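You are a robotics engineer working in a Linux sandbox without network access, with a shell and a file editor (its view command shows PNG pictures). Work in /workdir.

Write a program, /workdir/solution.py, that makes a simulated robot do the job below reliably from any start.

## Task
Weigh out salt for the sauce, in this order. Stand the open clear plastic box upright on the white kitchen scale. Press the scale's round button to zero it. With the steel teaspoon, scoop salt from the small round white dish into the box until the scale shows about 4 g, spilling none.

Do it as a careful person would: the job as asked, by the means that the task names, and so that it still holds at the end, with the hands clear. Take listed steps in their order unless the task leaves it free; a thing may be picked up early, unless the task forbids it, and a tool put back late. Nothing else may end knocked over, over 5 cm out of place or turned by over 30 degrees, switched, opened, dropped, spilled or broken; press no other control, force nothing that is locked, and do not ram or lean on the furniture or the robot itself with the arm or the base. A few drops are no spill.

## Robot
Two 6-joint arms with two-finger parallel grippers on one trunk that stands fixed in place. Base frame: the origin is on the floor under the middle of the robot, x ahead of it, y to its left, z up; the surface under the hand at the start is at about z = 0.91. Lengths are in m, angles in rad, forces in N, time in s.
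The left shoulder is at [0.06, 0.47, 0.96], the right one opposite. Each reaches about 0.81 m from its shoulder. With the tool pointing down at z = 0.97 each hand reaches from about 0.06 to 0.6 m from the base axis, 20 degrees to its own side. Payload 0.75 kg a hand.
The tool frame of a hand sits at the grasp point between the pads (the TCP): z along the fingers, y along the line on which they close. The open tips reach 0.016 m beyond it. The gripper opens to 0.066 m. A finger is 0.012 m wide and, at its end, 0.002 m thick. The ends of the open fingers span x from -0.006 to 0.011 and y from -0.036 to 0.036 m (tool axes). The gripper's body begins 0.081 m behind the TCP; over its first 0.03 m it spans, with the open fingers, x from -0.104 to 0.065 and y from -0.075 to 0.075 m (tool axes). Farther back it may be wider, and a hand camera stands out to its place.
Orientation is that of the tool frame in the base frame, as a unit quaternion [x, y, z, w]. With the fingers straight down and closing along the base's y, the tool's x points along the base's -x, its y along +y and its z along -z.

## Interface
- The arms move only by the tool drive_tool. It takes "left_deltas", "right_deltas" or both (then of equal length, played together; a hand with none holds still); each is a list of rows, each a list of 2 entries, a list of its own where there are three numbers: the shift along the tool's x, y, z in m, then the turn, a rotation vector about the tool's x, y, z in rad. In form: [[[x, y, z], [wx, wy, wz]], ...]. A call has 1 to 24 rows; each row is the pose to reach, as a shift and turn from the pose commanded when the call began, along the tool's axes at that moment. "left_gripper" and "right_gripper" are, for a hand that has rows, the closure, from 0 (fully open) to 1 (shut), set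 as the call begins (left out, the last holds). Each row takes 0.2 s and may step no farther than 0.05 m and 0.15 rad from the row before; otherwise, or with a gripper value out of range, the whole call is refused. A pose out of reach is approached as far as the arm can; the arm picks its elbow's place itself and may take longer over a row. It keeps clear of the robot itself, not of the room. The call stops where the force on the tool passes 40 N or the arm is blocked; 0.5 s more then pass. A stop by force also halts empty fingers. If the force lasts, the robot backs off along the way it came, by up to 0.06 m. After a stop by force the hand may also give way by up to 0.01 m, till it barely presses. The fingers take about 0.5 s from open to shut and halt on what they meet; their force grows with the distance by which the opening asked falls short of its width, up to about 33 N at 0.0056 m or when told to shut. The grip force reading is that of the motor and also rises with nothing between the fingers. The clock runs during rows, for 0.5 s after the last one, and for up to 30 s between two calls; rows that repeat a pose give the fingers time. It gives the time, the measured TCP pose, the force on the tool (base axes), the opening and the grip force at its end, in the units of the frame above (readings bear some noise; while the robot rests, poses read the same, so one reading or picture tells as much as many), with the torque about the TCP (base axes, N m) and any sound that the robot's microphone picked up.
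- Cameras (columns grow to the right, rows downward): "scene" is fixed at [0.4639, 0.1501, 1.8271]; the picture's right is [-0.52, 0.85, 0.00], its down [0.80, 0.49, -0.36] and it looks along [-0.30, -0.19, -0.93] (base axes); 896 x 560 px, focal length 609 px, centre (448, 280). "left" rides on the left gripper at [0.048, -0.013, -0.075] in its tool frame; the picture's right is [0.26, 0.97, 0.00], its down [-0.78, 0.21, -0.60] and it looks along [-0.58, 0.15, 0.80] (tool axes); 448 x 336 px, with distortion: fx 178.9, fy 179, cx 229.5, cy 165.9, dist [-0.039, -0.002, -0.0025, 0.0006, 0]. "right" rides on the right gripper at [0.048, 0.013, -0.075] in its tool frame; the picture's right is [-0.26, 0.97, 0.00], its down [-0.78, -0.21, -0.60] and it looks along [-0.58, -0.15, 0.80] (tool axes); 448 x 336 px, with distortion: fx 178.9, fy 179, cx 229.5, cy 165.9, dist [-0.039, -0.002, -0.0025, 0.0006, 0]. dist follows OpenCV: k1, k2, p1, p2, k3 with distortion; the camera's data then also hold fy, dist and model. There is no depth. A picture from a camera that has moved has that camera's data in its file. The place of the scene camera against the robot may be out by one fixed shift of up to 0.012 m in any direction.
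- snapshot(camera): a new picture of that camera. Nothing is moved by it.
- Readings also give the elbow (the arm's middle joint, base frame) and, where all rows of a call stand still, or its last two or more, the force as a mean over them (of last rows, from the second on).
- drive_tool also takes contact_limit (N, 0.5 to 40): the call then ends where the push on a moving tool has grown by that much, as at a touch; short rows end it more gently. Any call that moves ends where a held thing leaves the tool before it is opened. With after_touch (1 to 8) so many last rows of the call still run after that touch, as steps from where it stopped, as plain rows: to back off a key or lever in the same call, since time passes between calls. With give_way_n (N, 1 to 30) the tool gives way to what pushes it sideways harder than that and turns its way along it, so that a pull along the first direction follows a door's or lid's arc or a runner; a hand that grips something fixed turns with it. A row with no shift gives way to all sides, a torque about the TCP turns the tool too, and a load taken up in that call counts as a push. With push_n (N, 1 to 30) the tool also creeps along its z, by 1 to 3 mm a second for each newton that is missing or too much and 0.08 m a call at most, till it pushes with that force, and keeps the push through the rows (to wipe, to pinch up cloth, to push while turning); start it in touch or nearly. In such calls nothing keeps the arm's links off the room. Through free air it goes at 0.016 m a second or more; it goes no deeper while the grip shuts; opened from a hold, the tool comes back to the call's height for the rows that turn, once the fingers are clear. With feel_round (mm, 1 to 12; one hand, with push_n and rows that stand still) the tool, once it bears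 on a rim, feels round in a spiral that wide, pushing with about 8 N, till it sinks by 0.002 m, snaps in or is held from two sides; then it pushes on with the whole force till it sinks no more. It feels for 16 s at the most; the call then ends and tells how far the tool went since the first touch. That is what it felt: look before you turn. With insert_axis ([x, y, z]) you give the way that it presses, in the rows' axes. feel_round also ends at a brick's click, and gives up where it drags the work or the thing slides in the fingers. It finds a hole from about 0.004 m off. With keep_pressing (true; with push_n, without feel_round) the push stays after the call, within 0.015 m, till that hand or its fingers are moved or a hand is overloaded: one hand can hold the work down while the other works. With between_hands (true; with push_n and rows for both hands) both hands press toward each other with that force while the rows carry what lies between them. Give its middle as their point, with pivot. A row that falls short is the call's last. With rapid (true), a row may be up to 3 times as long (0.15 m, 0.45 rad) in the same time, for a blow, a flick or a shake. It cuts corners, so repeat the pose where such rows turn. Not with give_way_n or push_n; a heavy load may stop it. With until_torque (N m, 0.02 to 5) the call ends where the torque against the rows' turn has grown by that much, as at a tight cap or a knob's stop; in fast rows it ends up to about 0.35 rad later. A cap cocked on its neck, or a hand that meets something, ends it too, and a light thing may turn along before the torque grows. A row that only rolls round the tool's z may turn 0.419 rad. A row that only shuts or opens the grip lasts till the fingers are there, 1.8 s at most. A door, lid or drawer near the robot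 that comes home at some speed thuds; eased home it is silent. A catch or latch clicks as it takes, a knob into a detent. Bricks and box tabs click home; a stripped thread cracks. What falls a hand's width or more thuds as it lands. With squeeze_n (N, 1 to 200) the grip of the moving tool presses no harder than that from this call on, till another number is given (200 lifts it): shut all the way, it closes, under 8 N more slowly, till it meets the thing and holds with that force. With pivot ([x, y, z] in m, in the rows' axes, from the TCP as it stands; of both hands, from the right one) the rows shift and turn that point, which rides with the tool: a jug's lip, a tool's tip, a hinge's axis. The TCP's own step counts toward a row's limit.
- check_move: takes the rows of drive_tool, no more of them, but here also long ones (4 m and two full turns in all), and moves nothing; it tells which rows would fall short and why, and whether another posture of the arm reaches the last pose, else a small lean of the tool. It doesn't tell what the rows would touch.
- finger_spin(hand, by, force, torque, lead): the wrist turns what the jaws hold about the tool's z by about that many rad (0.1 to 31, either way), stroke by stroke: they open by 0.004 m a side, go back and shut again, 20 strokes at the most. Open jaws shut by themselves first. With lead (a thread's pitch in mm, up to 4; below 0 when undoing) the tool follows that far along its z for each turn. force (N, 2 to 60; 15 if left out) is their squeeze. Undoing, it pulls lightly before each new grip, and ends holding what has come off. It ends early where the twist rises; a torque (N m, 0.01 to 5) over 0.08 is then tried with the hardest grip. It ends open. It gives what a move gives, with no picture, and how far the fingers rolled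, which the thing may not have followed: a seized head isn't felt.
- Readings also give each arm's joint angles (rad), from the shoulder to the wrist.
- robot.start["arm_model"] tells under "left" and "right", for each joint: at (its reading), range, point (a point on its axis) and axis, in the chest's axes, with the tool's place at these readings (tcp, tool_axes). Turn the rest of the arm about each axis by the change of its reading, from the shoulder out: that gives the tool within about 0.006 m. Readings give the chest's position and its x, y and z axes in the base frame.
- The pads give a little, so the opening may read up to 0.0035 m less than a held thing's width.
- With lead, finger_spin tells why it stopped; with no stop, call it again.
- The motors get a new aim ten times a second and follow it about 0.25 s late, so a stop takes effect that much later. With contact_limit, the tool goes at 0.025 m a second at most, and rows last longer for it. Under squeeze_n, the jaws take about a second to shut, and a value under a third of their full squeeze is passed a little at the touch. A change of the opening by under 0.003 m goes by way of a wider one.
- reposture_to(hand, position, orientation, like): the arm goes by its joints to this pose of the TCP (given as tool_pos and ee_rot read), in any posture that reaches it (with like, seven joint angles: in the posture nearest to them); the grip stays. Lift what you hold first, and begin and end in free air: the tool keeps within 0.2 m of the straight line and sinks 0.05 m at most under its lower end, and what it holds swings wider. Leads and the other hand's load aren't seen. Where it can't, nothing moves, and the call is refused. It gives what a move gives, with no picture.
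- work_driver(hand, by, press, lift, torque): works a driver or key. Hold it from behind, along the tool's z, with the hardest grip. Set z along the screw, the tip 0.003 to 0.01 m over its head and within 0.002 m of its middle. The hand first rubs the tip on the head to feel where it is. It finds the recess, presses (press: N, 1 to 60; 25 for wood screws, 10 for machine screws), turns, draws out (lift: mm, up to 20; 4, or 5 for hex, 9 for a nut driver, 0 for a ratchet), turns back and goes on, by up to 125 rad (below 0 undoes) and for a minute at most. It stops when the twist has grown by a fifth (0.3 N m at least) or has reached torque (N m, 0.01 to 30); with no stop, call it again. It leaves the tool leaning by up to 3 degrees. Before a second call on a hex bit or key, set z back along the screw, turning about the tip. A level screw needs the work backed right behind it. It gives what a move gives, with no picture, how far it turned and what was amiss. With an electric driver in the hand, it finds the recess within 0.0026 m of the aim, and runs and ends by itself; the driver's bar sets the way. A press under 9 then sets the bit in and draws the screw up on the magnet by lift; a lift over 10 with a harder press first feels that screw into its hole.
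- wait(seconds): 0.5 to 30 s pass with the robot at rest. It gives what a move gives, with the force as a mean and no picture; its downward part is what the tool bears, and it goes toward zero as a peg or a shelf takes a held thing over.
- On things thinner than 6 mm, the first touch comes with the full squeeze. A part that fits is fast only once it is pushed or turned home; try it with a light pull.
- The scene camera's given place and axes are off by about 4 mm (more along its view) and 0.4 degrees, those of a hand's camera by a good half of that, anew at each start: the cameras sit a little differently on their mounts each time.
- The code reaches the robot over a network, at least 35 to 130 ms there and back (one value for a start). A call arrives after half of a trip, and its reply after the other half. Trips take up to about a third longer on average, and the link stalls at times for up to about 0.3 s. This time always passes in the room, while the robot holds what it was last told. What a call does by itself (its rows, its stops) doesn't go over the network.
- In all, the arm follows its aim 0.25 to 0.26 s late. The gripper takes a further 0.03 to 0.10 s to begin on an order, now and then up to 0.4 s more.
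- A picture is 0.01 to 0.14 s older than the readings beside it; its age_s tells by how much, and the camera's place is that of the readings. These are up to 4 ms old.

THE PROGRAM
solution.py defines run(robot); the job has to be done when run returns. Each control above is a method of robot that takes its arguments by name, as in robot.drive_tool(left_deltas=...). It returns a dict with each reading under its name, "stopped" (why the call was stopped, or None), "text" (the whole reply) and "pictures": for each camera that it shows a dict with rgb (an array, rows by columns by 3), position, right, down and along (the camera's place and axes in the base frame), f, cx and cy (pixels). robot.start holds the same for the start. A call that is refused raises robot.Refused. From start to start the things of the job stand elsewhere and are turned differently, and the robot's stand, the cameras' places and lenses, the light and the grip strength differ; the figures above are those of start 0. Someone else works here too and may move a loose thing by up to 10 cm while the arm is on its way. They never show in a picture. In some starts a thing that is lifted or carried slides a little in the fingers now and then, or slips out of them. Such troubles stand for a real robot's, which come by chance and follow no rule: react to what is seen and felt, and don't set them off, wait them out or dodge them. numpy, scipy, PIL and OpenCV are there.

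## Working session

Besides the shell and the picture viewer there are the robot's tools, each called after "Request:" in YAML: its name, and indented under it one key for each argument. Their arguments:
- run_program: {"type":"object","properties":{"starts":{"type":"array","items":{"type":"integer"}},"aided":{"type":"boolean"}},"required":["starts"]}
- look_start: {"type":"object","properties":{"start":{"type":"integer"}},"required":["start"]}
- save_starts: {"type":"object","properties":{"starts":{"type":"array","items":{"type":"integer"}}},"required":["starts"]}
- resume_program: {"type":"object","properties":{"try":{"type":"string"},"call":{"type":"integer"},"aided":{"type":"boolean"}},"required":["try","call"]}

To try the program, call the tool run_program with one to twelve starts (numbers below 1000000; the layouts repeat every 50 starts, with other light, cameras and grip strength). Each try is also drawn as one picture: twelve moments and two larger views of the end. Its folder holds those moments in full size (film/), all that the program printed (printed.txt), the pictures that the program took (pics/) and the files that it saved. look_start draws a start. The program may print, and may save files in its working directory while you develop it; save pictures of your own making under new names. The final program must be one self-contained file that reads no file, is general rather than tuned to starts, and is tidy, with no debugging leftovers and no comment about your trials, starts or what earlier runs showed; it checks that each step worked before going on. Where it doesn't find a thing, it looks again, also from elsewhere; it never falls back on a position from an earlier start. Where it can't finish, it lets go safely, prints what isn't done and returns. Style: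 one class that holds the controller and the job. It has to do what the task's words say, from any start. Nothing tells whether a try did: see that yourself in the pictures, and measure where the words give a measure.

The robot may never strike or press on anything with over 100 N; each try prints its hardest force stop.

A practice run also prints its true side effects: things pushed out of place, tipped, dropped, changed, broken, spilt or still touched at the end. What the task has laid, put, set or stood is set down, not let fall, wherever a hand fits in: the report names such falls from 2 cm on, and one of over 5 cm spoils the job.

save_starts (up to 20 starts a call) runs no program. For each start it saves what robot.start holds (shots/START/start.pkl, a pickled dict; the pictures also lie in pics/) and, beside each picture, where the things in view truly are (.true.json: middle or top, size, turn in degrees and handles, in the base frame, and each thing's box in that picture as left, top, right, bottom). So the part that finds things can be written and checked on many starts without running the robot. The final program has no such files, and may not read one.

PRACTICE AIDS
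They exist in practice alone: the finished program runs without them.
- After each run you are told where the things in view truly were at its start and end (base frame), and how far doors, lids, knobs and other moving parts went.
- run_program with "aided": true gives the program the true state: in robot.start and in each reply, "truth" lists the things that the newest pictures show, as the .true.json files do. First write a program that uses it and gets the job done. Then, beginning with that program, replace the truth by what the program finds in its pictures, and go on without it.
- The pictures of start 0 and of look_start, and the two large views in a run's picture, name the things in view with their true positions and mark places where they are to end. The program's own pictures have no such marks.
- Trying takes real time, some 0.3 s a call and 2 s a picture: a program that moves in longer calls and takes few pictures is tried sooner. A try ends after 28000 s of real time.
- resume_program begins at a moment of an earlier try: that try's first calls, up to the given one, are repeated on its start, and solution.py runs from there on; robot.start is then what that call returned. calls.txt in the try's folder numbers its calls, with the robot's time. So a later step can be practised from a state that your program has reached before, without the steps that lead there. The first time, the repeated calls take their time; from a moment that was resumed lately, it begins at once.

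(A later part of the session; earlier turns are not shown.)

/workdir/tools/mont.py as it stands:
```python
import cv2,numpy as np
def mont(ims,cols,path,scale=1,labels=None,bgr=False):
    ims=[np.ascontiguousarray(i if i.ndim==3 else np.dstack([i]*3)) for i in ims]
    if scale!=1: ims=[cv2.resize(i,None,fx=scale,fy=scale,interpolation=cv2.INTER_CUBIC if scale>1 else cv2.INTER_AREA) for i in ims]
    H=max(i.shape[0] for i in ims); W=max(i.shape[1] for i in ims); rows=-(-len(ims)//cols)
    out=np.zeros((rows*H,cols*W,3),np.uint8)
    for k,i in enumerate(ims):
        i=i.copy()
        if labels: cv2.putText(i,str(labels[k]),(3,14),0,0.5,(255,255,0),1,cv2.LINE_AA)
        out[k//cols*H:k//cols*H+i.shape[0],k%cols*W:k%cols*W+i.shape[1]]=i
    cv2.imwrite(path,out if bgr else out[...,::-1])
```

```bash
cd /workdir; cat src/p7_job.py
```

```text
    # ------------------------------------------------------------ handling

    def take(self, hand, grasp):
        """Grasp a thing and lift it a little."""
        name, arm = grasp.name, self.arms[hand]
        frame = self.places[name] @ grasp.frame
        over = 0.048 if name == "box" else 0.025
        self.travel(hand, self.raised(hand, frame, COUNTER + SHAPES[name].height + 0.04), opening=grasp.opening)
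        self.glide(hand, moved(frame, EZ * over))
        self.settle(hand, moved(frame, EZ * over))
        if not self.unmoved(name, hand, "scene"):
            raise RuntimeError(f"the {name} was moved")
        if name == "spoon":
            self.press_flat(grasp)
        self.glide(hand, moved(frame, EZ * 0.004), speed=0.04)
        self.settle(hand, moved(frame, EZ * 0.004))
        self.glide(hand, moved(frame, -EZ * 0.002), speed=0.02, free=False)
        self.grip(hand, 0.0, rows=6)
        arm.held = grasp
        self.check_hold(hand)
        if name == "spoon":
            grasp.width, grasp.end, self.spoon_grip = self.opening(hand), self.handle_end(), grasp.frame
        self.rise(hand, 0.05)
        self.check_hold(hand)

    def press_flat(self, grasp):
        """Press on the handle's end with shut fingers: a spoon that lies tilted would twist in the pinch."""
        place = self.places["spoon"]
        for x, _, height in HANDLE[2:5] if self.end_is_free(place) else ():
            top = place @ fingers_at(grasp.frame[:3, :3], [x, 0.0, height], 0.0)
            if self.room("left", [top, moved(top, EZ * 0.02)], 0.0, ["spoon"]) > 0:
                self.glide("left", moved(top, EZ * 0.018), moved(top, EZ * 0.005), speed=0.04, opening=0.0)
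                self.settle("left", moved(top, EZ * 0.005))
                self.glide("left", moved(top, -EZ * 0.004), speed=0.02, free=False)
                self.glide("left", moved(top, EZ * 0.012), speed=0.02)
                self.glide("left", moved(place @ grasp.frame, EZ * 0.018), speed=0.03, opening=grasp.opening)
                return

    def check_hold(self, hand):
        arm = self.arms[hand]
        if not EMPTY_GAP < self.opening(hand) < 0.012:
            name, arm.held = arm.held.name, None
            raise RuntimeError(f"the {name} isn't between the fingers")

    def handle_end(self):
        """How far along the held spoon the hand's own dark reflection in the handle seems to end."""
        view, step = self.look("left"), 0.0003
        spoon = self.tool("left") @ inv(self.arms["left"].held.frame)
        rgb, _ = sample(view, grid(spoon @ pose(position=[-0.065, 0.0, 0.002]), 0.024, 0.007, step))
        grey = smooth(np.log(rgb.min(2) + 8), 1.5)
        darkest = (-12, 8 + grey[-12, 8:-8].argmin())
        for level in grey[darkest] + np.arange(0.68, 0.2, -0.03):
            _, patches = cv2.connectedComponents(np.uint8(grey < level), connectivity=4)
            rows, columns = np.nonzero(patches == patches[darkest])
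            if step * np.ptp(columns) < 2 * HANDLE[:, 1].max():
                break
        return step * rows.min()

    def check_spoon(self):
        """Note how the spoon has dipped and slid since the fingers shut; too much calls for a new grasp."""
        self.check_hold("left")
        grasp, gap = self.arms["left"].held, self.opening("left")
        slide = (gap - grasp.width) / HANDLE_TAPER if abs(gap - grasp.width) > 0.00015 else 0.0
        dip = (self.handle_end() - grasp.end - 0.0008 - slide) / HANDLE_LEVER
        pinch = apply(grasp.frame, FINGER_END)
        if gap > EDGEWISE_GAP and abs(dip) < 0.4:
            self.spoon_grip = pose(rot(-EY * dip), pinch - EX * slide) @ moved(grasp.frame, -pinch)
        if gap < EDGEWISE_GAP or abs(dip) > 0.26 or abs(slide) > 0.015:
            self.spoon_ready = False
            raise RuntimeError("the spoon has shifted in the fingers")

    def set_down(self, hand, place):
        """Lower the held thing onto a place, let go and draw back."""
        arm = self.arms[hand]
        grasp, frame = arm.held, place @ arm.held.frame
        self.glide(hand, moved(frame, EZ * 0.015), speed=0.06)
        self.settle(hand, moved(frame, EZ * 0.015), tolerance=0.002)
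        self.glide(hand, frame, speed=0.02, free=False)
        if self.tool(hand)[2, 3] > frame[2, 3] + 0.002:
            self.follow(hand, [moved(frame, -EZ * 0.002)], free=False)
        self.grip(hand, grasp.opening)
        arm.held, self.places[grasp.name] = None, place
        self.rise(hand, 0.06)

    def lay_spoon(self, place):
        frame = place @ self.arms["left"].held.frame
        self.travel("left", moved(frame, EZ * 0.04), height=COUNTER + 0.045)
        self.check_hold("left")
        self.set_down("left", place)

    def keep_trying(self, step, rounds=6):
        """Run a step until it reports success; after a setback, get clear and begin it anew."""
        trouble = "it didn't work"
        for _ in range(rounds):
            try:
                if step():
                    return
            except (RuntimeError, self.robot.Refused) as setback:
                trouble = str(setback)
                print("Trying again:", trouble)
                self.get_clear()
        raise LookupError(trouble)

    def get_clear(self):
        """Note what the hands have lost, and lift them off whatever they are close to."""
        for hand, arm in self.arms.items():
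            if self.opening(hand) < EMPTY_GAP:
                arm.held = None
            if not arm.held and self.opening(hand) < 0.015:
                self.grip(hand, 0.02)
            lowest = apply(self.tool(hand), self.carried(hand))[:, 2].min()
            if lowest < COUNTER + (0.03 if arm.held and arm.held.name == "box" else 0.07):
                self.rise(hand, 0.03 if arm.held else 0.06)

    # ------------------------------------------------------------- the job

    def box_on_pan(self):
        offset = apply(inv(self.places["scale"]), self.places["box"][:3, 3]) - PAN
        turn = heading(self.places["box"]) - heading(self.places["scale"])
        return abs(offset[2]) < 0.005 and norm(offset) < 0.016 and abs(np.cos(turn)) < 0.25

    def move_box(self):
        """Stand the box on the pan; True once it is seen and weighed there."""
        arm, least = self.arms["right"], -1 if self.zeroed else 20
        self.find("scale", "left" if arm.held else "right")
        if not arm.held:
            self.find("box", "right")
            if self.box_on_pan():
                return self.grams() >= least
            self.take("right", self.plan_box())
        box = self.tool("right") @ inv(arm.held.frame)
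        worth, seat = self.plan_seat(arm.held, box)
        if seat is None:
            self.clear_hands()
            raise RuntimeError("this grasp doesn't reach the scale")
        start, above = (moved(place, EZ * (COUNTER + BOX_LIFT - place[2, 3])) @ arm.held.frame for place in (box, seat))
        if worth > -1:
            self.glide("right", start, above, speed=0.08, spin=0.5)
        else:
            self.travel("right", above, height=COUNTER + BOX_LIFT)
        self.check_hold("right")
        if not self.unmoved("scale", "right", "scene"):
            raise RuntimeError("the scale was moved")
        self.set_down("right", seat)
        self.find("box", "right")
        return self.box_on_pan() and self.grams() >= least

    def box_is_seated(self):
        """Whether the box is seen where it was stood and, once the scale is zeroed, weighs on it."""
        return self.unmoved("box", "scene") and (not self.zeroed or (self.read_display() or 0) > -5)

    def keep_box_seated(self):
        if not self.box_is_seated():
            self.keep_trying(self.move_box)
        return True

    def press_button(self):
        """Press the round button; True once the display shows zero."""
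        self.keep_box_seated()
        axes = self.places["scale"][:3, :3] @ tool_down(0.5, 0.1)
        frame = pose(axes, apply(self.places["scale"], BUTTON) - axes @ FINGER_END)
        self.travel("right", moved(frame, EZ * 0.03), height=COUNTER + 0.05, opening=0.0)
        self.settle("right", moved(frame, EZ * 0.03))
        if not self.unmoved("scale", "right", "scene"):
            self.find("scale", "right")
            raise RuntimeError("the scale was moved")
        self.glide("right", moved(frame, EZ * 0.005), speed=0.04)
        self.settle("right", moved(frame, EZ * 0.005))
        for depth in (0.002, 0.004, 0.006, 0.008):
            self.glide("right", moved(frame, -EZ * depth), speed=0.02, free=False)
            if "click" in self.reply["text"]:
                break
        self.rise("right", 0.04)
        self.robot.wait(seconds=1.0)
        self.zeroed = self.grams() == 0
        return self.zeroed

    def fetch_spoon(self):
        """Take the spoon with a leaning grasp; where it lies badly for that, lay it elsewhere first."""
        held = self.arms["left"].held
        if held:
            self.lay_spoon(self.resting_place(held, self.places["spoon"]))
        self.find("spoon", "left")
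        grasps = self.dosing_grasps()
        if not grasps:
            raise LookupError("no grasp lets the spoon reach both the dish and the box")
        rooms = [(self.grasp_room("left", self.places["spoon"], grasp), worth, grasp) for worth, grasp in grasps]
        direct = [(min(room, 0.5) + worth, grasp) for room, worth, grasp in rooms if room > 0.1]
        place = self.places["spoon"]
        if direct:
            grasp, = best_of(direct, "")
            goal = None if self.end_is_free(place) else self.resting_place(grasp, place)
        else:
            goal, grasp = self.stopover(place, *best_of(grasps, ""))
        self.take("left", grasp)
        if self.spoon_home is None:
            self.spoon_home = place
        if goal is not None:
            self.lay_spoon(goal)
        return goal is None

    def wield(self, *spoons, **options):
        """Glide so that the held spoon passes through these poses."""
        self.glide("left", *(spoon @ self.spoon_grip for spoon in spoons), **options)

    def hover(self, spoon):
        """Carry the spoon level and gently to a pose above the rims."""
        start, goal = (moved(place, EZ * max(0.0, COUNTER + CARRY_HEIGHT - apply(place, SPOON_TIP)[2]))
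                       for place in (self.tool("left") @ inv(self.spoon_grip), spoon))
        self.wield(start, goal, spoon, speed=0.06, spin=0.3)

    def scoop(self, depth):
        """Fill the spoon and shake off, over the dish, what might fall on the way."""
        dish, _ = self.plan_scoop(self.spoon_grip)
        self.travel("left", tipped(dish, 0.005, CARRY_HEIGHT, 15) @ self.spoon_grip, height=SAFE_HEIGHT - 0.01)
        self.check_spoon()
        self.wield(tipped(dish, 0.003, 0.062, 28), speed=0.06)
        if not self.unmoved("dish", "left", "right", "scene"):
            self.find("dish", "left")
            raise RuntimeError("the dish was moved")
        self.check_spoon()
        dish, steepest = self.plan_scoop(self.spoon_grip)
        path = [spoon @ self.spoon_grip for spoon in stroke_poses(dish, depth, steepest)]
        self.glide("left", path[0], speed=0.04)
        self.settle("left", path[0])
        self.spoon_loaded = True
        self.follow("left", path[1:], free=False)
        self.check_spoon()
        self.wield(*(tipped(dish, 0.016, 0.058, pitch, roll)
                     for pitch, roll in ((-3, 0), (0, 12), (0, -12), (8, 0), (0, 0))), speed=0.03, spin=0.5)
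        self.check_spoon()

    def pour(self):
        """Tip the spoon into the box bit by bit, till it is empty or the display shows enough."""
        self.hover(self.plan_tipping("box", self.spoon_grip)[0])
        if not self.box_is_seated():
            self.put_salt_back()
            self.keep_trying(self.move_box)
            raise RuntimeError("the box was moved")
        self.check_spoon()
        poses = self.plan_tipping("box", self.spoon_grip)
        for count, spoon in enumerate(poses):
            self.wield(spoon, speed=0.03, spin=0.25)
            if count >= 3 and self.read_display() not in range(-1, TARGET_GRAMS):
                break
        self.spoon_loaded = count < len(poses) - 1
        self.wield(*poses[min(count, 3)::-1], speed=0.03, spin=0.3)

    def put_salt_back(self):
        """Empty into the dish what is left on the spoon."""
        held = self.arms["left"].held
        if held and self.spoon_loaded:
            if not self.dosing_pitch(self.spoon_grip):
                self.spoon_ready, self.spoon_grip = False, blend(self.spoon_grip, held.frame, 0.5)
            poses = self.plan_tipping("dish", self.spoon_grip)
            self.hover(poses[0])
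            if not self.unmoved("dish", "left", "scene"):
                self.search("dish", [self.look("scene")])
                raise RuntimeError("the dish was moved")
            self.wield(*poses[1:4], poses[-1], *poses[3::-1], speed=0.03, spin=0.3)
        self.spoon_loaded = False

    def add_salt(self):
        """Bring one spoonful, the smaller the less is missing; True once the display shows enough."""
        self.put_salt_back()
        self.keep_box_seated()
        missing = TARGET_GRAMS - self.grams()
        if missing <= 0:
            return True
        if self.arms["left"].held and self.spoon_ready and self.dosing_pitch(self.spoon_grip):
            depth = SCOOP_DEPTHS[min(missing, len(SCOOP_DEPTHS)) - 1] + 0.001 * self.shortfalls.count(missing)
            self.scoop(min(depth, 0.018))
            self.pour()
            self.shortfalls.append(missing)
        else:
            self.spoon_ready = False
            self.find("dish", "left")
            self.keep_trying(self.fetch_spoon, 8)
            self.spoon_ready = True
        return False

    def return_spoon(self):
        """Lay the spoon where it was taken from; True once it is seen there."""
        home, held = self.spoon_home, self.arms["left"].held
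        self.put_salt_back()
        self.park("right")
        if held:
            direct = self.grasp_room("left", home, held) > 0
            self.lay_spoon(home if direct else self.stopover(home, held)[0])
        self.find("spoon", "left")
        distance, angle = gap_between(self.places["spoon"], home)
        if distance < 0.025 and angle < 0.26:
            return True
        try:
            goal, grasp = self.plan_turn(self.places["spoon"], [(0.0, home)])
        except RuntimeError:
            stopover, _ = self.stopover(home, spoon_grasp(np.pi / 4))
            goal, grasp = self.plan_turn(self.places["spoon"], [(0.0, stopover)])
        self.take("left", grasp)
        self.lay_spoon(goal)
        return False

    def clear_hands(self):
        """Set down whatever is still held, where it was taken from, and draw both hands back."""
        for hand, arm in self.arms.items():
            if arm.held:
                place = self.places[arm.held.name]
                self.travel(hand, moved(place @ arm.held.frame, EZ * 0.04), height=COUNTER + 0.05)
                self.set_down(hand, place)
            self.park(hand)
        return True

    def confirm(self):
        """True once the display shows the weight asked for and the hands have left the box on the pan."""
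        self.keep_box_seated()
        grams = self.grams()
        self.clear_hands()
        if abs(grams - TARGET_GRAMS) > 1:
            raise LookupError(f"it shows {grams} g")
        print(f"The scale shows {grams} g.")
        return self.unmoved("box", "scene")

    def attempt(self, steps):
        """Do the steps in their order, and say which are left undone."""
        for number, (_, step, rounds) in enumerate(steps):
            try:
                self.keep_trying(step, rounds)
            except (LookupError, RuntimeError, self.robot.Refused) as trouble:
                print(f"Not done ({trouble}):", ", ".join(name for name, _, _ in steps[number:]))
                return

    def run(self):
        self.attempt([("finding the things", self.survey, 2),
                      ("standing the box on the scale", self.move_box, 6),
                      ("zeroing the scale", self.press_button, 5),
                      ("weighing out the salt", self.add_salt, 24)])
        if self.spoon_home is not None:
            self.attempt([("laying the spoon back", self.return_spoon, 8)])
        self.attempt([("clearing the hands", self.clear_hands, 3)])
        if self.shortfalls:
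            self.attempt([("leaving the right weight on the scale", self.confirm, 3)])


def run(robot):
    SaltWeigher(robot).run()
```

```bash
cd /workdir; cat src/p6_plan.py src/p3_misc.py; cat tools/dev.py tools/t18.py
```

```text
    # ------------------------------------------------------------ planning

    def clearance(self, points, ignore=(), hollow=()):
        """The least distance from the points to the things on the counter."""
        least = 1.0
        held = [arm.held.name for arm in self.arms.values() if arm.held]
        for name, frame in self.places.items():
            if name not in ignore and name not in held:
                shape, local = SHAPES[name], apply(inv(frame), points)
                side = outline_distance(local, shape)
                if name in hollow:
                    side = np.maximum(side, -side - shape.wall)
                least = min(least, np.maximum(side, local[:, 2] - shape.height).min())
        return least

    def room(self, hand, frames, opening, handled=()):
        """How comfortable the worst of these tool poses is: 1 at best, below 0 if it can't be taken."""
        room, fingers = 1.0, finger_points(opening)
        for frame in frames:
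            joints = joints_for(self.arms[hand], frame)
            if joints is None:
                return -1.0
            body = apply(frame, HAND_BODY)
            clear = min(self.clearance(body), body[:, 2].min() - COUNTER,
                        self.clearance(apply(frame, fingers), ignore=handled))
            room = min(room, (joint_room(self.arms[hand], joints) - 0.05) / 0.3, (clear - 0.003) / 0.012)
            if room < 0:
                break
        return room

    def grasp_room(self, hand, place, grasp):
        frame = place @ grasp.frame
        return self.room(hand, [frame, moved(frame, EZ * 0.05)], grasp.opening, [grasp.name])

    def outward(self, place):
        """The heading from the left shoulder to a place."""
        return np.arctan2(*(place[:3, 3] - self.arms["left"].point[1])[[1, 0]])

    @staticmethod
    def box_grasps():
        """Pinches on the box's walls, each with its cost."""
        shape, points = SHAPES["box"], box_points()
        spots = [([along, shape.half_y - 0.007], 0.0, abs(along) * 60) for along in (0, -0.025, 0.025)]
        spots.append(([shape.half_x - 0.007, 0.0], -np.pi / 2, 1.2))
        for half_turn, (spot, wall, cost), facing, lean in product(
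                (0.0, np.pi), spots, (0.0, np.pi), (0.0, 0.25, 0.5, -0.25)):
            axes = rot(EZ * wall) @ rot(-EX * 0.11) @ tool_down(facing, lean)
            frame = pose(rot(EZ * half_turn)) @ pose(axes, [*spot, shape.height - 0.034] - axes @ FINGER_END)
            yield Record(name="box", frame=frame, opening=BOX_OPENING, points=points), cost + 0.3 * abs(lean)

    def plan_seat(self, grasp, start):
        """The box's best pose on the pan for this grasp, coming from the start, and its worth."""
        plans, arm = [], self.arms["right"]
        for turn in (np.pi / 2, -np.pi / 2):
            seat = self.places["scale"] @ pose(rot(EZ * turn), PAN)
            first, last = (joints_for(arm, moved(place @ grasp.frame, EZ * (COUNTER + BOX_LIFT - place[2, 3])))
                           for place in (start, seat))
            swing = abs(wrap(heading(seat) - heading(start)))
            if last is not None:
                unwinds = first is None or abs(last[5] - first[5]) > swing + 1.6
                plans.append((min(1.0, (joint_room(arm, last) - 0.05) / 0.3) - 0.15 * swing - 2 * unwinds, seat))
        return max(plans, key=lambda plan: plan[0], default=(None, None))

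    def plan_box(self):
        """The best grasp on the box that also sets it on the pan."""
        plans = []
        for grasp, cost in self.box_grasps():
            room = self.grasp_room("right", self.places["box"], grasp)
            worth = self.plan_seat(grasp, self.places["box"])[0] if room > 0 else None
            if worth is not None:
                plans.append((worth + room - cost, grasp))
        return best_of(plans, "no grasp on the box reaches the scale")[0]

    def spoon_room(self, poses, grip):
        return self.room("left", [spoon @ grip for spoon in poses], 0.007, ["spoon"])

    def plan_scoop(self, grip):
        """The dish's frame turned along the best stroke, and the steepest pitch that the arm reaches."""
        plans, dish = [], self.places["dish"]
        for aside, steepest in product((0.45, 0.3, 0.65, 0.9), (40, 36, 32, 29)):
            frame = pose(rot(EZ * (self.outward(dish) - aside)), dish[:3, 3])
            poses = stroke_poses(frame, 0.015, steepest)[::3] + [tipped(frame, 0.015, CARRY_HEIGHT, 0)]
            room = self.spoon_room(poses, grip)
            if room > 0:
                plans.append((min(room, 0.6) + 0.03 * steepest - 0.1 * aside, frame, steepest))
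        return best_of(plans, "the spoon doesn't reach into the dish")

    def plan_tipping(self, name, grip):
        """The spoon's poses for emptying it into the dish, or into the box away from the display."""
        plans, vessel, points = [], self.places[name], spoon_points()
        if name == "box":
            spots = list(product((0.0, -0.02), (0.04, 0.046, 0.054), (-1,)))
        else:
            spots = list(product((0.012,), (0.044, 0.05), (-1, 1)))
        for aside, pitch, (x, low, side) in product((0.45, 0.3, 0.15, 0.65), (32, 25, 18), spots):
            frame = pose(rot(EZ * (self.outward(vessel) - aside)), vessel[:3, 3])
            poses = tipping_poses(frame, x, SHAPES[name].height + 0.024, low, pitch, side)
            room = self.spoon_room(poses[::3], grip)
            if room > 0:
                steel = np.vstack([apply(spoon, points) for spoon in poses])
                room = min(room, self.clearance(steel, ["spoon"], [name]) / 0.012 - 0.25)
            if room > 0:
                plans.append((min(room, 0.7) + 0.01 * pitch + 3 * x - 8 * low - 0.1 * abs(aside - 0.4), poses))
        return best_of(plans, f"the spoon can't be emptied into the {name}")[0]

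    def dosing_pitch(self, grip):
        """The scoop's steepest pitch with this grip, or 0 unless it serves both the dish and the box."""
        try:
            self.plan_tipping("box", grip)
            self.plan_tipping("dish", grip)
            return self.plan_scoop(grip)[1]
        except RuntimeError:
            return 0

    def dosing_grasps(self):
        """Leaning grasps with which the spoon reaches into both the dish and the box, with their worth."""
        pitches = {lean: self.dosing_pitch(spoon_grasp(np.radians(lean)).frame) for lean in (45, 49, 40)}
        return [(0.05 * pitch - 0.02 * abs(lean - 45) - 20 * (0.03 - opening),
                 spoon_grasp(np.radians(lean), opening=opening))
                for lean, pitch in pitches.items() if pitch for opening in (0.03, 0.02)]

    @staticmethod
    def turning_grasps():
        """Steep pinches on the spoon, for laying it elsewhere, each with its cost."""
        for along, facing, lean, roll, opening in product(
                (HANDLE_PINCH, -0.012, 0.008), (0.0, np.pi), (0.0, 0.3, 0.6),
                (0.0, 0.1, -0.1, 0.2, -0.2, 0.4, -0.4), (0.03, 0.018)):
            if opening / 2 * abs(roll) + 0.003 < np.interp(along, HANDLE[:, 0], HANDLE[:, 2]):
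                cost = 0.3 * lean + 5 * abs(roll) + 25 * (along - HANDLE_PINCH) + 15 * (0.03 - opening)
                yield spoon_grasp(lean, along, facing, roll, opening), cost

    def plan_turn(self, place, goals):
        """Of the goals, each with its worth, the best to which one grasp moves the spoon, and that grasp."""
        starts = [(self.grasp_room("left", place, grasp), cost, grasp) for grasp, cost in self.turning_grasps()]
        starts = sorted((start for start in starts if start[0] > 0), key=lambda start: start[1] - start[0])
        plans = []
        for (worth, goal), (room, cost, grasp) in product(goals, starts[:200 // len(goals)]):
            room = min(room, self.grasp_room("left", goal, grasp))
            if room > 0:
                plans.append((worth + room - cost, goal, grasp))
        return best_of(plans, "no grasp moves the spoon to where it is needed")

    def bare_round(self, points):
        """How far the bare counter reaches round these points, at the least."""
        cells = np.round((points[:, :2] - WORK_MIDDLE[:2, 3] + WORK_REACH) / MAP_STEP).astype(int)
        return self.bare[tuple(np.clip(cells, 0, np.array(self.bare.shape) - 1).T)].min()

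    def end_is_free(self, place):
        """Whether the end of the spoon's handle lies on the bare counter."""
        return self.bare_round(apply(place, HANDLE[:3])) > 0.004

    def resting_places(self, grasp, near):
        """Bare places for the spoon that the grasp reaches, with their worth, best first."""
        places = []
        for x, y, aside in product(np.arange(0.28, 0.6, 0.03), np.arange(0.08, 0.36, 0.03), (-0.6, 0.6, -1.0, 1.0)):
            place = pose(position=[x, y, COUNTER])
            place[:3, :3] = rot(EZ * (self.outward(place) + aside))
            points = apply(place, grasp.points)
            margin = min(self.bare_round(points), self.clearance(points, ["spoon"]))
            room = min(margin / 0.025, self.grasp_room("left", place, grasp)) if margin > 0.008 else -1
            if room > 0:
                distance, angle = gap_between(place, near)
                places.append((room - 2 * distance - 0.1 * angle, place))
        return sorted(places, key=lambda pair: -pair[0])[:10]

    def stopover(self, place, grasp):
        """A resting place for this grasp that another grasp links with the given place, and that other."""
        return self.plan_turn(place, self.resting_places(grasp, place))

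    def resting_place(self, grasp, near):
        return best_of(self.resting_places(grasp, near), "there is no place for the spoon")[0]

# ------------------------------------------------------------------ shapes

def eased(distance, angle, speed, spin):
    """Shares of a move, one for each row, slow at both ends."""
    count = int(max(distance / speed, angle / spin) / ROW_TIME) + 1
    shares = np.arange(1, count + 1) / count
    return shares - 0.5 * np.sin(2 * np.pi * shares) / (2 * np.pi)


def best_of(plans, complaint):
    """The plan that is worth most, without the worth that leads it."""
    if not plans:
        raise RuntimeError(complaint)
    return max(plans, key=lambda plan: plan[0])[1:]


def outline_distance(points, shape):
    """Signed distance, seen from above, from a rounded rectangle (negative inside)."""
    beyond = np.abs(points[..., :2]) - (np.array([shape.half_x, shape.half_y]) - shape.corner)
    return norm(np.maximum(beyond, 0), axis=-1) + np.minimum(beyond.max(-1), 0) - shape.corner


def block(near, far, spacing=0.015):
    """Points in a tapered block between two cuts, each (z, x from, x to, y from, y to)."""
    cuts = np.linspace(near, far, int(abs(near[0] - far[0]) / spacing) + 2)
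    return np.array([[x, y, z] for z, x0, x1, y0, y1 in cuts
                     for x in np.linspace(x0, x1, int((x1 - x0) / spacing) + 2)
                     for y in np.linspace(y0, y1, int((y1 - y0) / spacing) + 2)])


FINGER = np.vstack([block((0.015, -0.001, 0.011, 0.0, 0.003), (-0.035, -0.025, 0.024, 0.004, 0.027)),
                    block((-0.035, -0.025, 0.024, 0.004, 0.027), (-0.072, -0.042, 0.028, 0.007, 0.032))])
HAND_BODY = np.vstack([block((z0, *sides), (z1, *sides), 0.025) for z0, z1, *sides in [
    (-0.075, -0.12, -0.04, 0.028, -0.08, 0.08), (-0.08, -0.105, 0.035, 0.066, -0.028, 0.028),
    (-0.09, -0.15, -0.12, -0.05, -0.025, 0.025), (-0.12, -0.23, -0.04, 0.03, -0.04, 0.04)]])


def finger_points(opening):
    one = FINGER + EY * opening / 2
    return np.vstack([one, one * [1, -1, 1]])


def spoon_outline(on_handle, on_bowl):
    """Points round the spoon's edge, in the frame of the spoon lying on the counter."""
    x = np.linspace(HANDLE[0, 0], HANDLE[-1, 0], on_handle)
    side = np.c_[x, np.interp(x, HANDLE[:, 0], HANDLE[:, 1]), np.interp(x, HANDLE[:, 0], HANDLE[:, 2])]
    turn = np.linspace(2.75, -2.75, on_bowl)
    rim = BOWL_MIDDLE + np.c_[np.cos(turn), np.sin(turn), 0 * turn] * BOWL_SIZE
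    return np.vstack([side, rim, side[::-1] * [1, -1, 1]])


def spoon_points():
    """The spoon's edge and the underside of its bowl."""
    edge = spoon_outline(12, 24)
    rim = edge[12:36] - BOWL_MIDDLE
    return np.vstack([edge] + [BOWL_MIDDLE + rim * share - EZ * BOWL_SIZE * (1 - share ** 2)
                               for share in (0.0, 0.4, 0.7)])


def box_points():
    shape = SHAPES["box"]
    return np.vstack([rounded_outline(shape.half_x - inset, shape.half_y - inset, 0.015, height, 0.02)
                      for inset, height in ((0.0, shape.height), (0.009, 0.0))])


def fingers_at(axes, point, opening):
    """The tool's pose with the fingers' end over a point, reaching down to its height."""
    place = point - axes @ FINGER_END
    return pose(axes, [*place[:2], point[2] - (finger_points(opening) @ axes[2]).min()])


def spoon_grasp(lean, along=HANDLE_PINCH, facing=0.0, roll=0.0, opening=0.03):
    """A pinch on the handle with the fingers on the counter: the tool's pose in the spoon's frame."""
    frame = fingers_at(tool_down(facing, lean, roll), [along, 0.0, 0.0], opening)
    return Record(name="spoon", frame=frame, opening=opening, points=spoon_points())


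def tipped(vessel, x, z, pitch, roll=0.0):
    """The spoon's pose with its tip at x and z of the vessel's frame; angles in degrees."""
    axes = attitude(0.0, np.radians(pitch), np.radians(roll))
    return vessel @ pose(axes, [x, 0.0, z] - axes @ SPOON_TIP)


def stroke_poses(dish, depth, steepest):
    """The spoon's poses for one scoop; a flatter spoon enters farther ahead, to clear the rim."""
    keys = [[x + 0.0006 * max(pitch - steepest, 0), SALT_LEVEL + above - share * depth, min(pitch, steepest)]
            for x, above, share, pitch in STROKE]
    between = [key for pair in zip(keys, keys[1:]) for key in np.linspace(*pair, 3, endpoint=False)]
    return [tipped(dish, *key) for key in between + keys[-1:]]


def tipping_poses(vessel, x, start, low, pitch, side):
    """The spoon's poses from level to emptied, its tip sinking from one height to the other."""
    rolls = [0, 0, 15, 30, 36, 41, 45, 49, 53, 57, 62, 68, 78]
    shares = [0.0, 0.4, 0.7] + [1.0] * (len(rolls) - 3)
    return [tipped(vessel, x, start + share * (low - start), share * pitch, side * roll)
            for share, roll in zip(shares, rolls)]


def arm_spheres(arm, joints, opening):
    """Middles and radii of spheres that cover the arm."""
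    frame, knots = np.eye(4), []
    for axis, point, angle in zip(arm.axis, arm.point, joints + arm.errors[:6] - arm.at):
        knots.append(apply(frame, point))
        turn = rot(axis * angle)
        frame = frame @ pose(turn, point - turn @ point)
    tool = frame @ arm.home
    links = [np.linspace(knots[1], knots[2], 12), np.linspace(knots[2], knots[4], 12)]
    parts = [(np.vstack(links), 0.055), (apply(tool, HAND_BODY), 0.018),
             (apply(tool, finger_points(opening)), 0.007)]
    return np.vstack([np.c_[middles, np.full(len(middles), radius)] for middles, radius in parts])


def hide_spheres(view, spheres):
    depths = (spheres[:, :3] - view.frame[:3, 3]) @ view.frame[:3, 2]
    for pixel, radius, depth in zip(project(view, spheres[:, :3]), spheres[:, 3], depths):
        if pixel[0] > -500:
            cv2.circle(view.free, pixel.astype(int), int(radius * view.lens[0, 0] / depth) + 1, 0, -1)


def hide_own_fingers(view, tool, opening):
    for finger in np.split(finger_points(opening), 2):
        pixels = project(view, apply(tool, finger))
        hull = cv2.convexHull(pixels[pixels[:, 0] > -500].astype(np.int32))
        cv2.fillConvexPoly(view.free, hull, 0)
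        cv2.polylines(view.free, [hull], True, 0, 7)
    view.free[int(0.9 * len(view.free)):] = 0


"""development helpers: logging proxy, checkpoints"""
import pickle, numpy as np, copy, os
import job as J
from job import *
class Proxy:
    def __init__(s,robot,n0=0):
        s._r=robot; s.start=robot.start; s.Refused=robot.Refused; s.n=n0; s.log=[]; s.truth={}; s._t(robot.start)
    def _t(s,r):
        for t in r.get('truth') or []: s.truth[t['name']]=t
    def __getattr__(s,name):
        f=getattr(s._r,name)
        def g(**k):
            s.n+=1; r=f(**k); s._t(r)
            s.log.append((s.n,name,{a:b for a,b in k.items() if 'deltas' not in a},{a:b for a,b in r.items() if a not in('pictures','text')}))
            return r
        return g
def pack(v):
    v=copy.copy(v); v.rgb=v.rgb.astype(np.uint8); v.free=(v.free>0.5)
    for k in list(vars(v)):
        if k not in('rgb','free') and isinstance(getattr(v,k),np.ndarray) and getattr(v,k).size>5000: delattr(v,k)
    return v
def unpack(v):
    v=copy.copy(v); v.rgb=v.rgb.astype(np.float32); v.free=v.free.astype(np.float32); return v
class Dev(J.SaltWeigher):
    def __init__(s,robot,ck=None):
        if ck is None:
            super().__init__(Proxy(robot))
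        else:
            n,truth,d=pickle.load(open(ck,'rb')); s.__dict__.update(d); s.robot=Proxy(robot,n); s.robot.truth={**truth,**s.robot.truth}
        s.views=[]; s.tag=''
    def look(s,camera):
        v=super().look(camera); p=pack(v); p.tag=s.tag; p.n=s.robot.n; p.truth=copy.deepcopy(s.robot.truth)
        p.tools={h:s.tool(h) for h in HANDS}; p.gaps={h:s.opening(h) for h in HANDS}; s.views.append(p)
        if not s.calibrated: p.live=v
        return v
    def ck(s,name):
        pickle.dump((s.robot.n,s.robot.truth,{k:v for k,v in s.__dict__.items() if k not in('robot','views')}),open(f'ck_{name}.pkl','wb')); print('ck',name,s.robot.n)
    def save(s):
        for p in s.views:
            if hasattr(p,'live'): p.frame=p.live.frame; del p.live
        pickle.dump(dict(views=s.views,log=s.robot.log,arms=s.arms,scene_errors=s.scene_errors),open('log.pkl','wb'))
    def T(s,name):
        t=s.robot.truth[name]; return pose(attitude(np.radians(t.get('yaw',0))),[*t['centre'][:2],COUNTER])
def note(*a):
    with open('notes.txt','a') as f: print(*a,file=f)
TRUE={'box':'food box','scale':'kitchen scale','dish':'salt dish','spoon':'teaspoon'}
class Job(Dev):
    "the real job, with tags, notes and checkpoints"
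    count=0
    def say(s,*a): note('%4d %5.0fs'%(s.robot.n,s.reply['t']),*a)
    def fits(s,name,views,around,reach,*a):
        fits=super().fits(name,views,around,reach,*a); fit=fits[0]; t=s.robot.truth.get(TRUE[name])
        s.say('    fit',name,np.max(reach),'score %.2f seen %.2f'%(fit.score,fit.seen),np.round(fit.frame[:3,3],4),'%.0f'%np.degrees(heading(fit.frame)),t and (t['centre'],t.get('yaw'),t.get('tilt'))); return fits
    def unmoved(s,name,*cams):
        ok=super().unmoved(name,*cams); s.say('  unmoved',name,ok,'view',len(s.views)); return ok
    def read_display(s):
        g=super().read_display(); s.say('  grams',g); return g
    def check_hold(s,h):
        a=s.arms[h]; t=s.robot.truth.get(TRUE[a.held.name]); (h=='right' or s.tag.startswith(('take','lay'))) and s.say('  hold',st(s,h)); super().check_hold(h)
    def check_spoon(s):
        try: super().check_spoon()
        finally:
            g=s.arms['left'].held
            if g: s.say('  spoon end %.1f gap %.1f/%.1f'%((s.end-g.end)*1000,s.opening('left')*1000,g.width*1000),inhand(s))
    def handle_end(s):
        s.end=super().handle_end(); return s.end
    def press_flat(s,*a):
        t0=s.robot.truth.get('teaspoon'); super().press_flat(*a); t1=s.robot.truth.get('teaspoon'); s.say('  pressed',t0 and tr0(t0),t1 and tr0(t1))
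    def keep_trying(s,*a):
        try: return super().keep_trying(*a)
        except Exception:
            import traceback; s.say('GAVE UP',traceback.format_exc(limit=-3).strip().replace('\n',' | ')[-400:]); raise
    def get_clear(s):
        import traceback; s.say('SETBACK',traceback.format_exc(limit=-3).strip().replace('\n',' | ')[-330:]); super().get_clear()
def _wrap(name,ck):
    f=getattr(J.SaltWeigher,name)
    def g(s,*a,**k):
        old=s.tag; s.tag=name+(' '+a[0] if a and isinstance(a[0],str) else '')
        if ck:
            s.count+=1; pickle.dump((s.robot.n,s.robot.truth,{k:v for k,v in s.__dict__.items() if k not in('robot','views')}),open(f'ck_{s.robot.n}_{name}.pkl','wb'))
        s.say(s.tag,*[x for x in a if isinstance(x,float)],'view',len(s.views))
        try: return f(s,*a,**k)
        finally: s.tag=old
    setattr(Job,name,g)
for _n in ('move_box','press_button','fetch_spoon','add_salt','return_spoon'): _wrap(_n,True)
for _n in ('survey','find','take','set_down','scoop','pour','put_salt_back','look_round','lay_spoon','clear_hands'): _wrap(_n,False)
def load(run):
    d=pickle.load(open(f'/workdir/runs/{run}/log.pkl','rb')); d['views']=[unpack(v) for v in d['views']]; return d
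def section(v,origin,ex,ey,xr,yr,step=0.00025,tick=0.01,gamma=0.7):
    "metric picture of a plane; ex to the right, ey up"
    x=np.arange(xr[0],xr[1],step); y=np.arange(yr[1],yr[0],-step)
    P=np.asarray(origin)+x[None,:,None]*np.asarray(ex)+y[:,None,None]*np.asarray(ey)
    im=cv2.remap(v.rgb,project(v,P).astype(np.float32),None,cv2.INTER_CUBIC)
    im=(255*(im.clip(0,255)/255)**gamma).astype(np.uint8)
    if tick:
        for a in np.arange(np.ceil(xr[0]/tick),xr[1]/tick):
            for b in np.arange(np.ceil(yr[0]/tick),yr[1]/tick):
                cv2.circle(im,(int(round((a*tick-xr[0])/step)),int(round((yr[1]-b*tick)/step))),2 if a==0 or b==0 else 1,(255,0,0) if a==0 or b==0 else (0,255,0),-1)
    return im
def tp(v,name):
    t=v.truth[name]; return pose(attitude(np.radians(t.get('yaw',0))),[*t['centre'][:2],COUNTER])
def truth_places(j):
    return dict(box=j.T('food box'),scale=j.T('kitchen scale')@pose(rot(EZ*np.pi/2)),dish=j.T('salt dish'),spoon=j.T('teaspoon'))
def tr(j,n):
    t=j.robot.truth[n]; return (t.get('centre'),t.get('yaw'),t.get('tilt'),t.get('foot_top_z'))
def st(j,h): return 'gap %.4f f %.0f F %s'%(j.opening(h),j.reply[h+'_grasp_force'],j.reply[h+'_ft_force'])

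def tr0(t): return (t['centre'],t.get('yaw'),t.get('tilt'))
def inhand(j):
    t=j.robot.truth.get('teaspoon')
    if not t: return ''
    F=j.tool('left')@inv(j.spoon_grip); c=apply(inv(F),np.array(t['centre']))-[0,0,.007]
    return 'true c %s tilt %d/%.0f'%(np.round(c*1000),t['tilt'],np.degrees(np.arccos(min(1,F[2,2]))))
import sys; sys.path.insert(0,'/workdir/tools')
from dev import *
from plans import desc
def ck(path):
    n0,_,d=pickle.load(open(path,'rb')); j=SaltWeigher.__new__(SaltWeigher); j.__dict__.update(d); j.models=make_models(); return j
if __name__=='__main__':
    j=ck('runs/016_start16/ck_126_fetch_spoon.pkl'); P=j.places['spoon']; print(P[:3,3],np.degrees(heading(P)),j.arms['left'].range,j.arms['left'].point[1])
    S=sorted([(j.grasp_room('left',P,g),c,g) for g,c in j.turning_grasps()],key=lambda s:s[1]-s[0]); S=[s for s in S if s[0]>0]; print(len(S))
    G=best_of(j.dosing_grasps(),'')[0]; R=j.resting_places(G,P)
    for w,p in R: print('%.2f'%w,p[:2,3],'%.0f'%np.degrees(heading(p)))
    for k,(r,c,g) in enumerate(S):
        rooms=[j.grasp_room('left',p,g) for w,p in R]
        if k<12 or max(rooms)>0 and k<70: print(k,'%.2f %.2f'%(r,c),desc(g),'facing %.0f'%np.degrees(heading(g.frame)),np.round(joints_for(j.arms['left'],P@g.frame),2),'%.1f'%max(rooms))
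```

```bash
cd /workdir; ls runs/020_start172 runs/020_start172/film; sed -n '/scoop/,$p' runs/020_start172/notes.txt | cut -c1-220 | head -90; cat runs/020_start172/printed.txt | tail
```

```text
runs/020_start172:
calls.txt
ck_114_fetch_spoon.pkl
ck_136_add_salt.pkl
ck_172_add_salt.pkl
ck_181_return_spoon.pkl
ck_33_move_box.pkl
ck_66_press_button.pkl
ck_79_add_salt.pkl
ck_89_fetch_spoon.pkl
film
film.png
log.pkl
notes.txt
pics
printed.txt
solution.py

runs/020_start172/film:
00_0s.png
01_19s.png
02_68s.png
03_113s.png
04_133s.png
05_158s.png
06_195s.png
07_220s.png
08_263s.png
09_296s.png
10_379s.png
11_409s.png
 141   286s scoop 0.015 view 52
 143   293s   spoon end -4.2 gap 6.3/6.3 true c [-3. -8. -2.] tilt 15/11
 147   295s     fit dish 0.002 score 0.92 seen 0.99 [0.3374 0.1865 0.91  ] 9 ([0.329, 0.187, 0.933], -98.0, 0)
 147   295s     fit dish 0.1 score 0.92 seen 0.99 [0.3374 0.1865 0.91  ] 9 ([0.329, 0.187, 0.933], -98.0, 0)
 147   295s   unmoved dish True view 56
 148   295s   spoon end -3.0 gap 6.3/6.3 true c [-2. -9. -2.] tilt 32/29
 152   304s   spoon end -8.1 gap 6.3/6.3 true c [-3. -9. -0.] tilt 1/5
 154   309s   spoon end -8.4 gap 6.3/6.3 true c [-3. -9. -1.] tilt 4/0
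 154   309s pour view 59
 156   315s     fit box 0.002 score 0.83 seen 0.71 [0.4279 0.0216 0.928 ] -87 ([0.417, 0.021, 0.958], 91.0, 0)
 156   315s     fit box 0.1 score 0.87 seen 0.69 [0.4286 0.0212 0.928 ] -89 ([0.417, 0.021, 0.958], 91.0, 0)
 156   315s   unmoved box True view 60
 157   315s     fit scale 0.012 score 0.81 seen 0.80 [0.4089 0.02   0.91  ] -0 ([0.4, 0.02, 0.919], -90.0, 0)
 157   315s   grams 0
 158   315s   spoon end -8.1 gap 6.5/6.3 true c [-7. -9. -4.] tilt 8/2
 163   324s     fit scale 0.012 score 0.81 seen 0.80 [0.4088 0.0201 0.91  ] -0 ([0.4, 0.02, 0.919], -90.0, 0)
 163   324s   grams 2
 165   326s     fit scale 0.012 score 0.82 seen 0.80 [0.4088 0.0202 0.91  ] -0 ([0.4, 0.02, 0.919], -90.0, 0)
 165   326s   grams 3
 167   328s     fit scale 0.012 score 0.82 seen 0.80 [0.4089 0.02   0.91  ] -0 ([0.4, 0.02, 0.919], -90.0, 0)
 167   328s   grams 3
 169   330s     fit scale 0.012 score 0.82 seen 0.80 [0.409 0.02  0.91 ] -0 ([0.4, 0.02, 0.919], -90.0, 0)
 169   330s   grams 3
 171   332s     fit scale 0.012 score 0.82 seen 0.80 [0.409  0.0199 0.91  ] -0 ([0.4, 0.02, 0.919], -90.0, 0)
 171   332s   grams 4
 172   338s add_salt view 67
 172   338s put_salt_back view 67
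 175   344s     fit dish 0.002 score 0.85 seen 1.00 [0.3374 0.1869 0.91  ] 7 ([0.329, 0.187, 0.933], -98.0, 0)
 175   344s     fit dish 0.1 score 0.85 seen 1.00 [0.3374 0.1869 0.91  ] 7 ([0.329, 0.187, 0.933], -98.0, 0)
 175   344s   unmoved dish True view 69
 179   359s     fit box 0.002 score 0.80 seen 0.72 [0.4271 0.0246 0.928 ] -88 ([0.416, 0.023, 0.958], 91.0, 0)
 179   359s     fit box 0.1 score 0.80 seen 0.72 [0.4271 0.0246 0.928 ] -88 ([0.416, 0.023, 0.958], 91.0, 0)
 179   359s   unmoved box True view 70
 180   359s     fit scale 0.012 score 0.82 seen 0.80 [0.4089 0.0202 0.91  ] -0 ([0.4, 0.02, 0.919], -90.0, 0)
 180   359s   grams 11
 181   359s     fit scale 0.012 score 0.82 seen 0.80 [0.409  0.0201 0.91  ] -0 ([0.4, 0.02, 0.919], -90.0, 0)
 181   359s   grams 11
 181   359s return_spoon view 72
 181   359s put_salt_back view 72
 183   367s lay_spoon view 72
 185   373s   hold gap 0.0063 f 33 F [-1.9, 1.6, -1.5]
 185   373s set_down left view 72
 189   381s find spoon view 72
 194   389s     fit spoon 0.016 score 0.95 seen 1.00 [0.3403 0.3367 0.91  ] -9 ([0.333, 0.337, 0.917], -9.0, 0)
 194   389s clear_hands view 75
 196   395s     fit box 0.002 score 0.81 seen 0.72 [0.4271 0.0243 0.928 ] -88 ([0.416, 0.023, 0.958], 91.0, 0)
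 196   395s     fit box 0.1 score 0.81 seen 0.72 [0.4271 0.0243 0.928 ] -88 ([0.416, 0.023, 0.958], 91.0, 0)
 196   395s   unmoved box True view 76
 199   402s     fit scale 0.012 score 0.82 seen 0.78 [0.4088 0.0203 0.91  ] -0 ([0.4, 0.02, 0.919], -90.0, 0)
 199   402s   grams 11
 200   402s     fit scale 0.012 score 0.82 seen 0.78 [0.4088 0.0203 0.91  ] -0 ([0.4, 0.02, 0.919], -90.0, 0)
 200   402s   grams 11
 200   402s clear_hands view 78
 202   409s GAVE UP raceback (most recent call last): |   File "/workdir/tools/dev.py", line 70, in keep_trying |     try: return super().keep_trying(*a) |                 ~~~~~~~~~~~~~~~~~~~^^^^ |   File "/workdir/tools
Trying again: the left arm was stopped: stopped in row 7 (left hand): the held thing left the tool; the commanded pose is now the measured one
Not done (it shows 11 g): leaving the right weight on the scale
```

View /workdir/runs/020_start172/film.png

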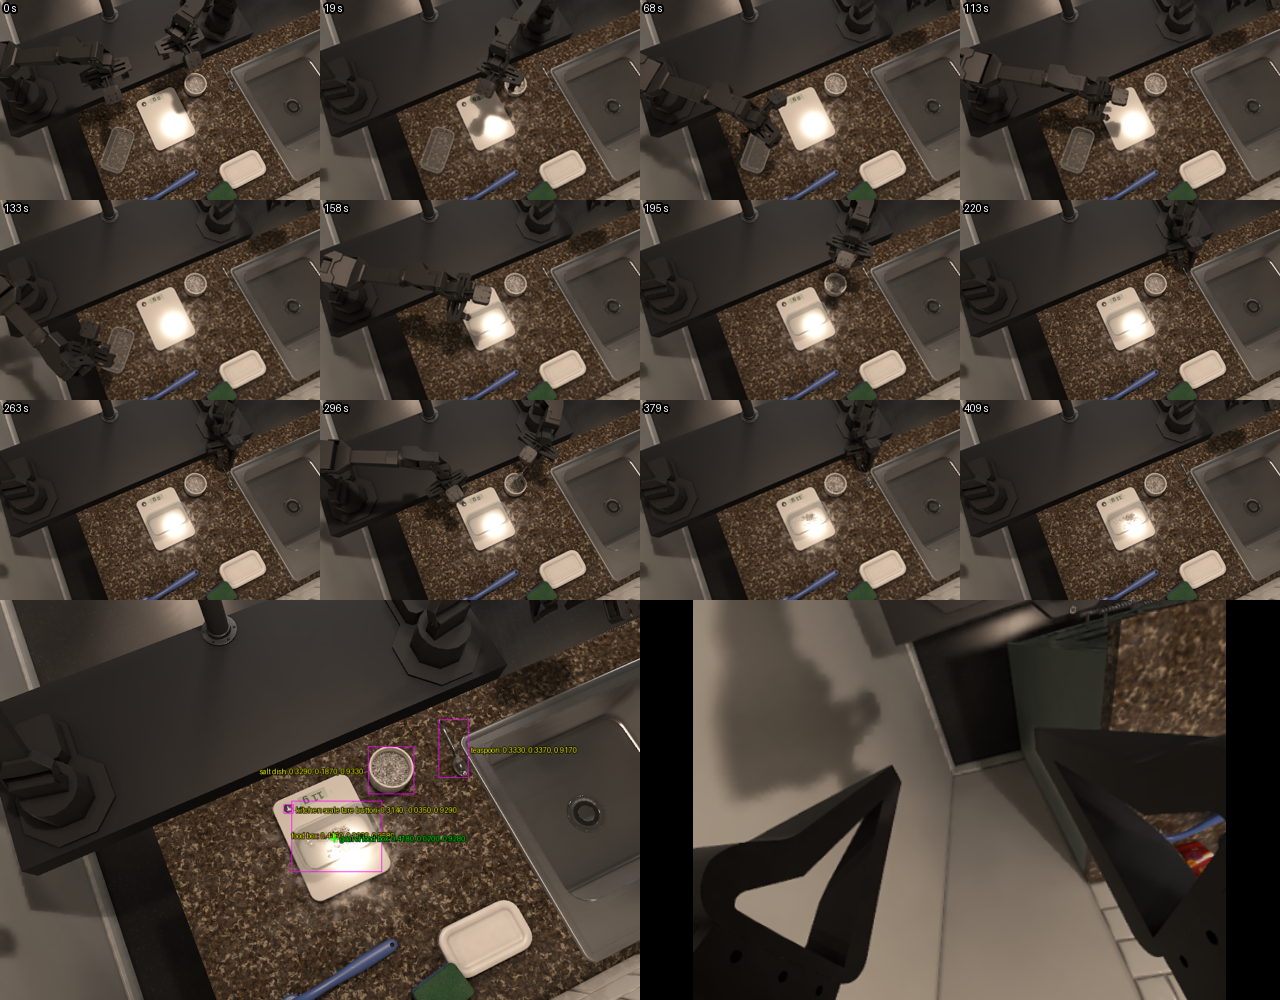

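```bash
cd /workdir; ls runs/020_start172/pics | tail -50; sed -n '155,182p' runs/020_start172/calls.txt | cut -c1-200; cat tools/show.py
```

```text
169_left.json
169_left.png
170_right.json
170_right.png
171_scene.json
171_scene.png
172_left.json
172_left.png
176_left.json
176_left.png
178_left.json
178_left.png
181_scene.json
181_scene.png
182_right.json
182_right.png
183_left.json
183_left.png
188_right.json
188_right.png
190_right.json
190_right.png
192_right.json
192_right.png
194_right.json
194_right.png
197_right.json
197_right.png
200_left.json
200_left.png
201_scene.json
201_scene.png
205_scene.json
205_scene.png
206_right.json
206_right.png
207_right.json
207_right.png
218_left.json
218_left.png
220_left.json
220_left.png
221_scene.json
221_scene.png
223_scene.json
223_scene.png
226_right.json
226_right.png
227_right.json
227_right.png
155 314.7 s drive_tool
156 314.8 s snapshot
157 315.1 s snapshot
158 315.6 s snapshot
159 317.5 s drive_tool
160 319.5 s drive_tool
161 321.8 s drive_tool
162 324.2 s drive_tool
163 324.2 s snapshot
164 326.3 s drive_tool
165 326.4 s snapshot
166 328.2 s drive_tool
167 328.3 s snapshot
168 330.1 s drive_tool
169 330.2 s snapshot
170 332.0 s drive_tool
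171 332.1 s snapshot
172 337.8 s drive_tool
173 344.1 s drive_tool
174 344.1 s snapshot
175 344.6 s snapshot
176 350.2 s drive_tool
177 355.7 s drive_tool
178 359.0 s drive_tool
179 359.1 s snapshot
180 359.4 s snapshot
181 360.0 s snapshot
182 365.9 s drive_tool
import sys; sys.path.insert(0,'/workdir/tools')
from dev import *
from mont import *
d=load(sys.argv[1]); V=d['views']
sel=eval(sys.argv[2]) if len(sys.argv)>2 else range(len(V))
cols=int(sys.argv[3]) if len(sys.argv)>3 else 4
sc=float(sys.argv[4]) if len(sys.argv)>4 else 1
def g(v):
    im=(255*(v.rgb/255)**0.7).astype(np.uint8)
    return cv2.resize(im,(448,280),interpolation=cv2.INTER_AREA) if v.camera=='scene' else im
sel=[i for i in sel if i<len(V)]
mont([g(V[i]) for i in sel],cols,'/workdir/tmp/a.png',sc,labels=[f'{i} {V[i].camera} {V[i].tag}' for i in sel]); print(len(V))
```

```bash
cd /workdir; python3 tools/show.py 020_start172 "[56,57,58,60,61,62,63,64,65,66,67,70]" 4 0.9
```

```text
78
```

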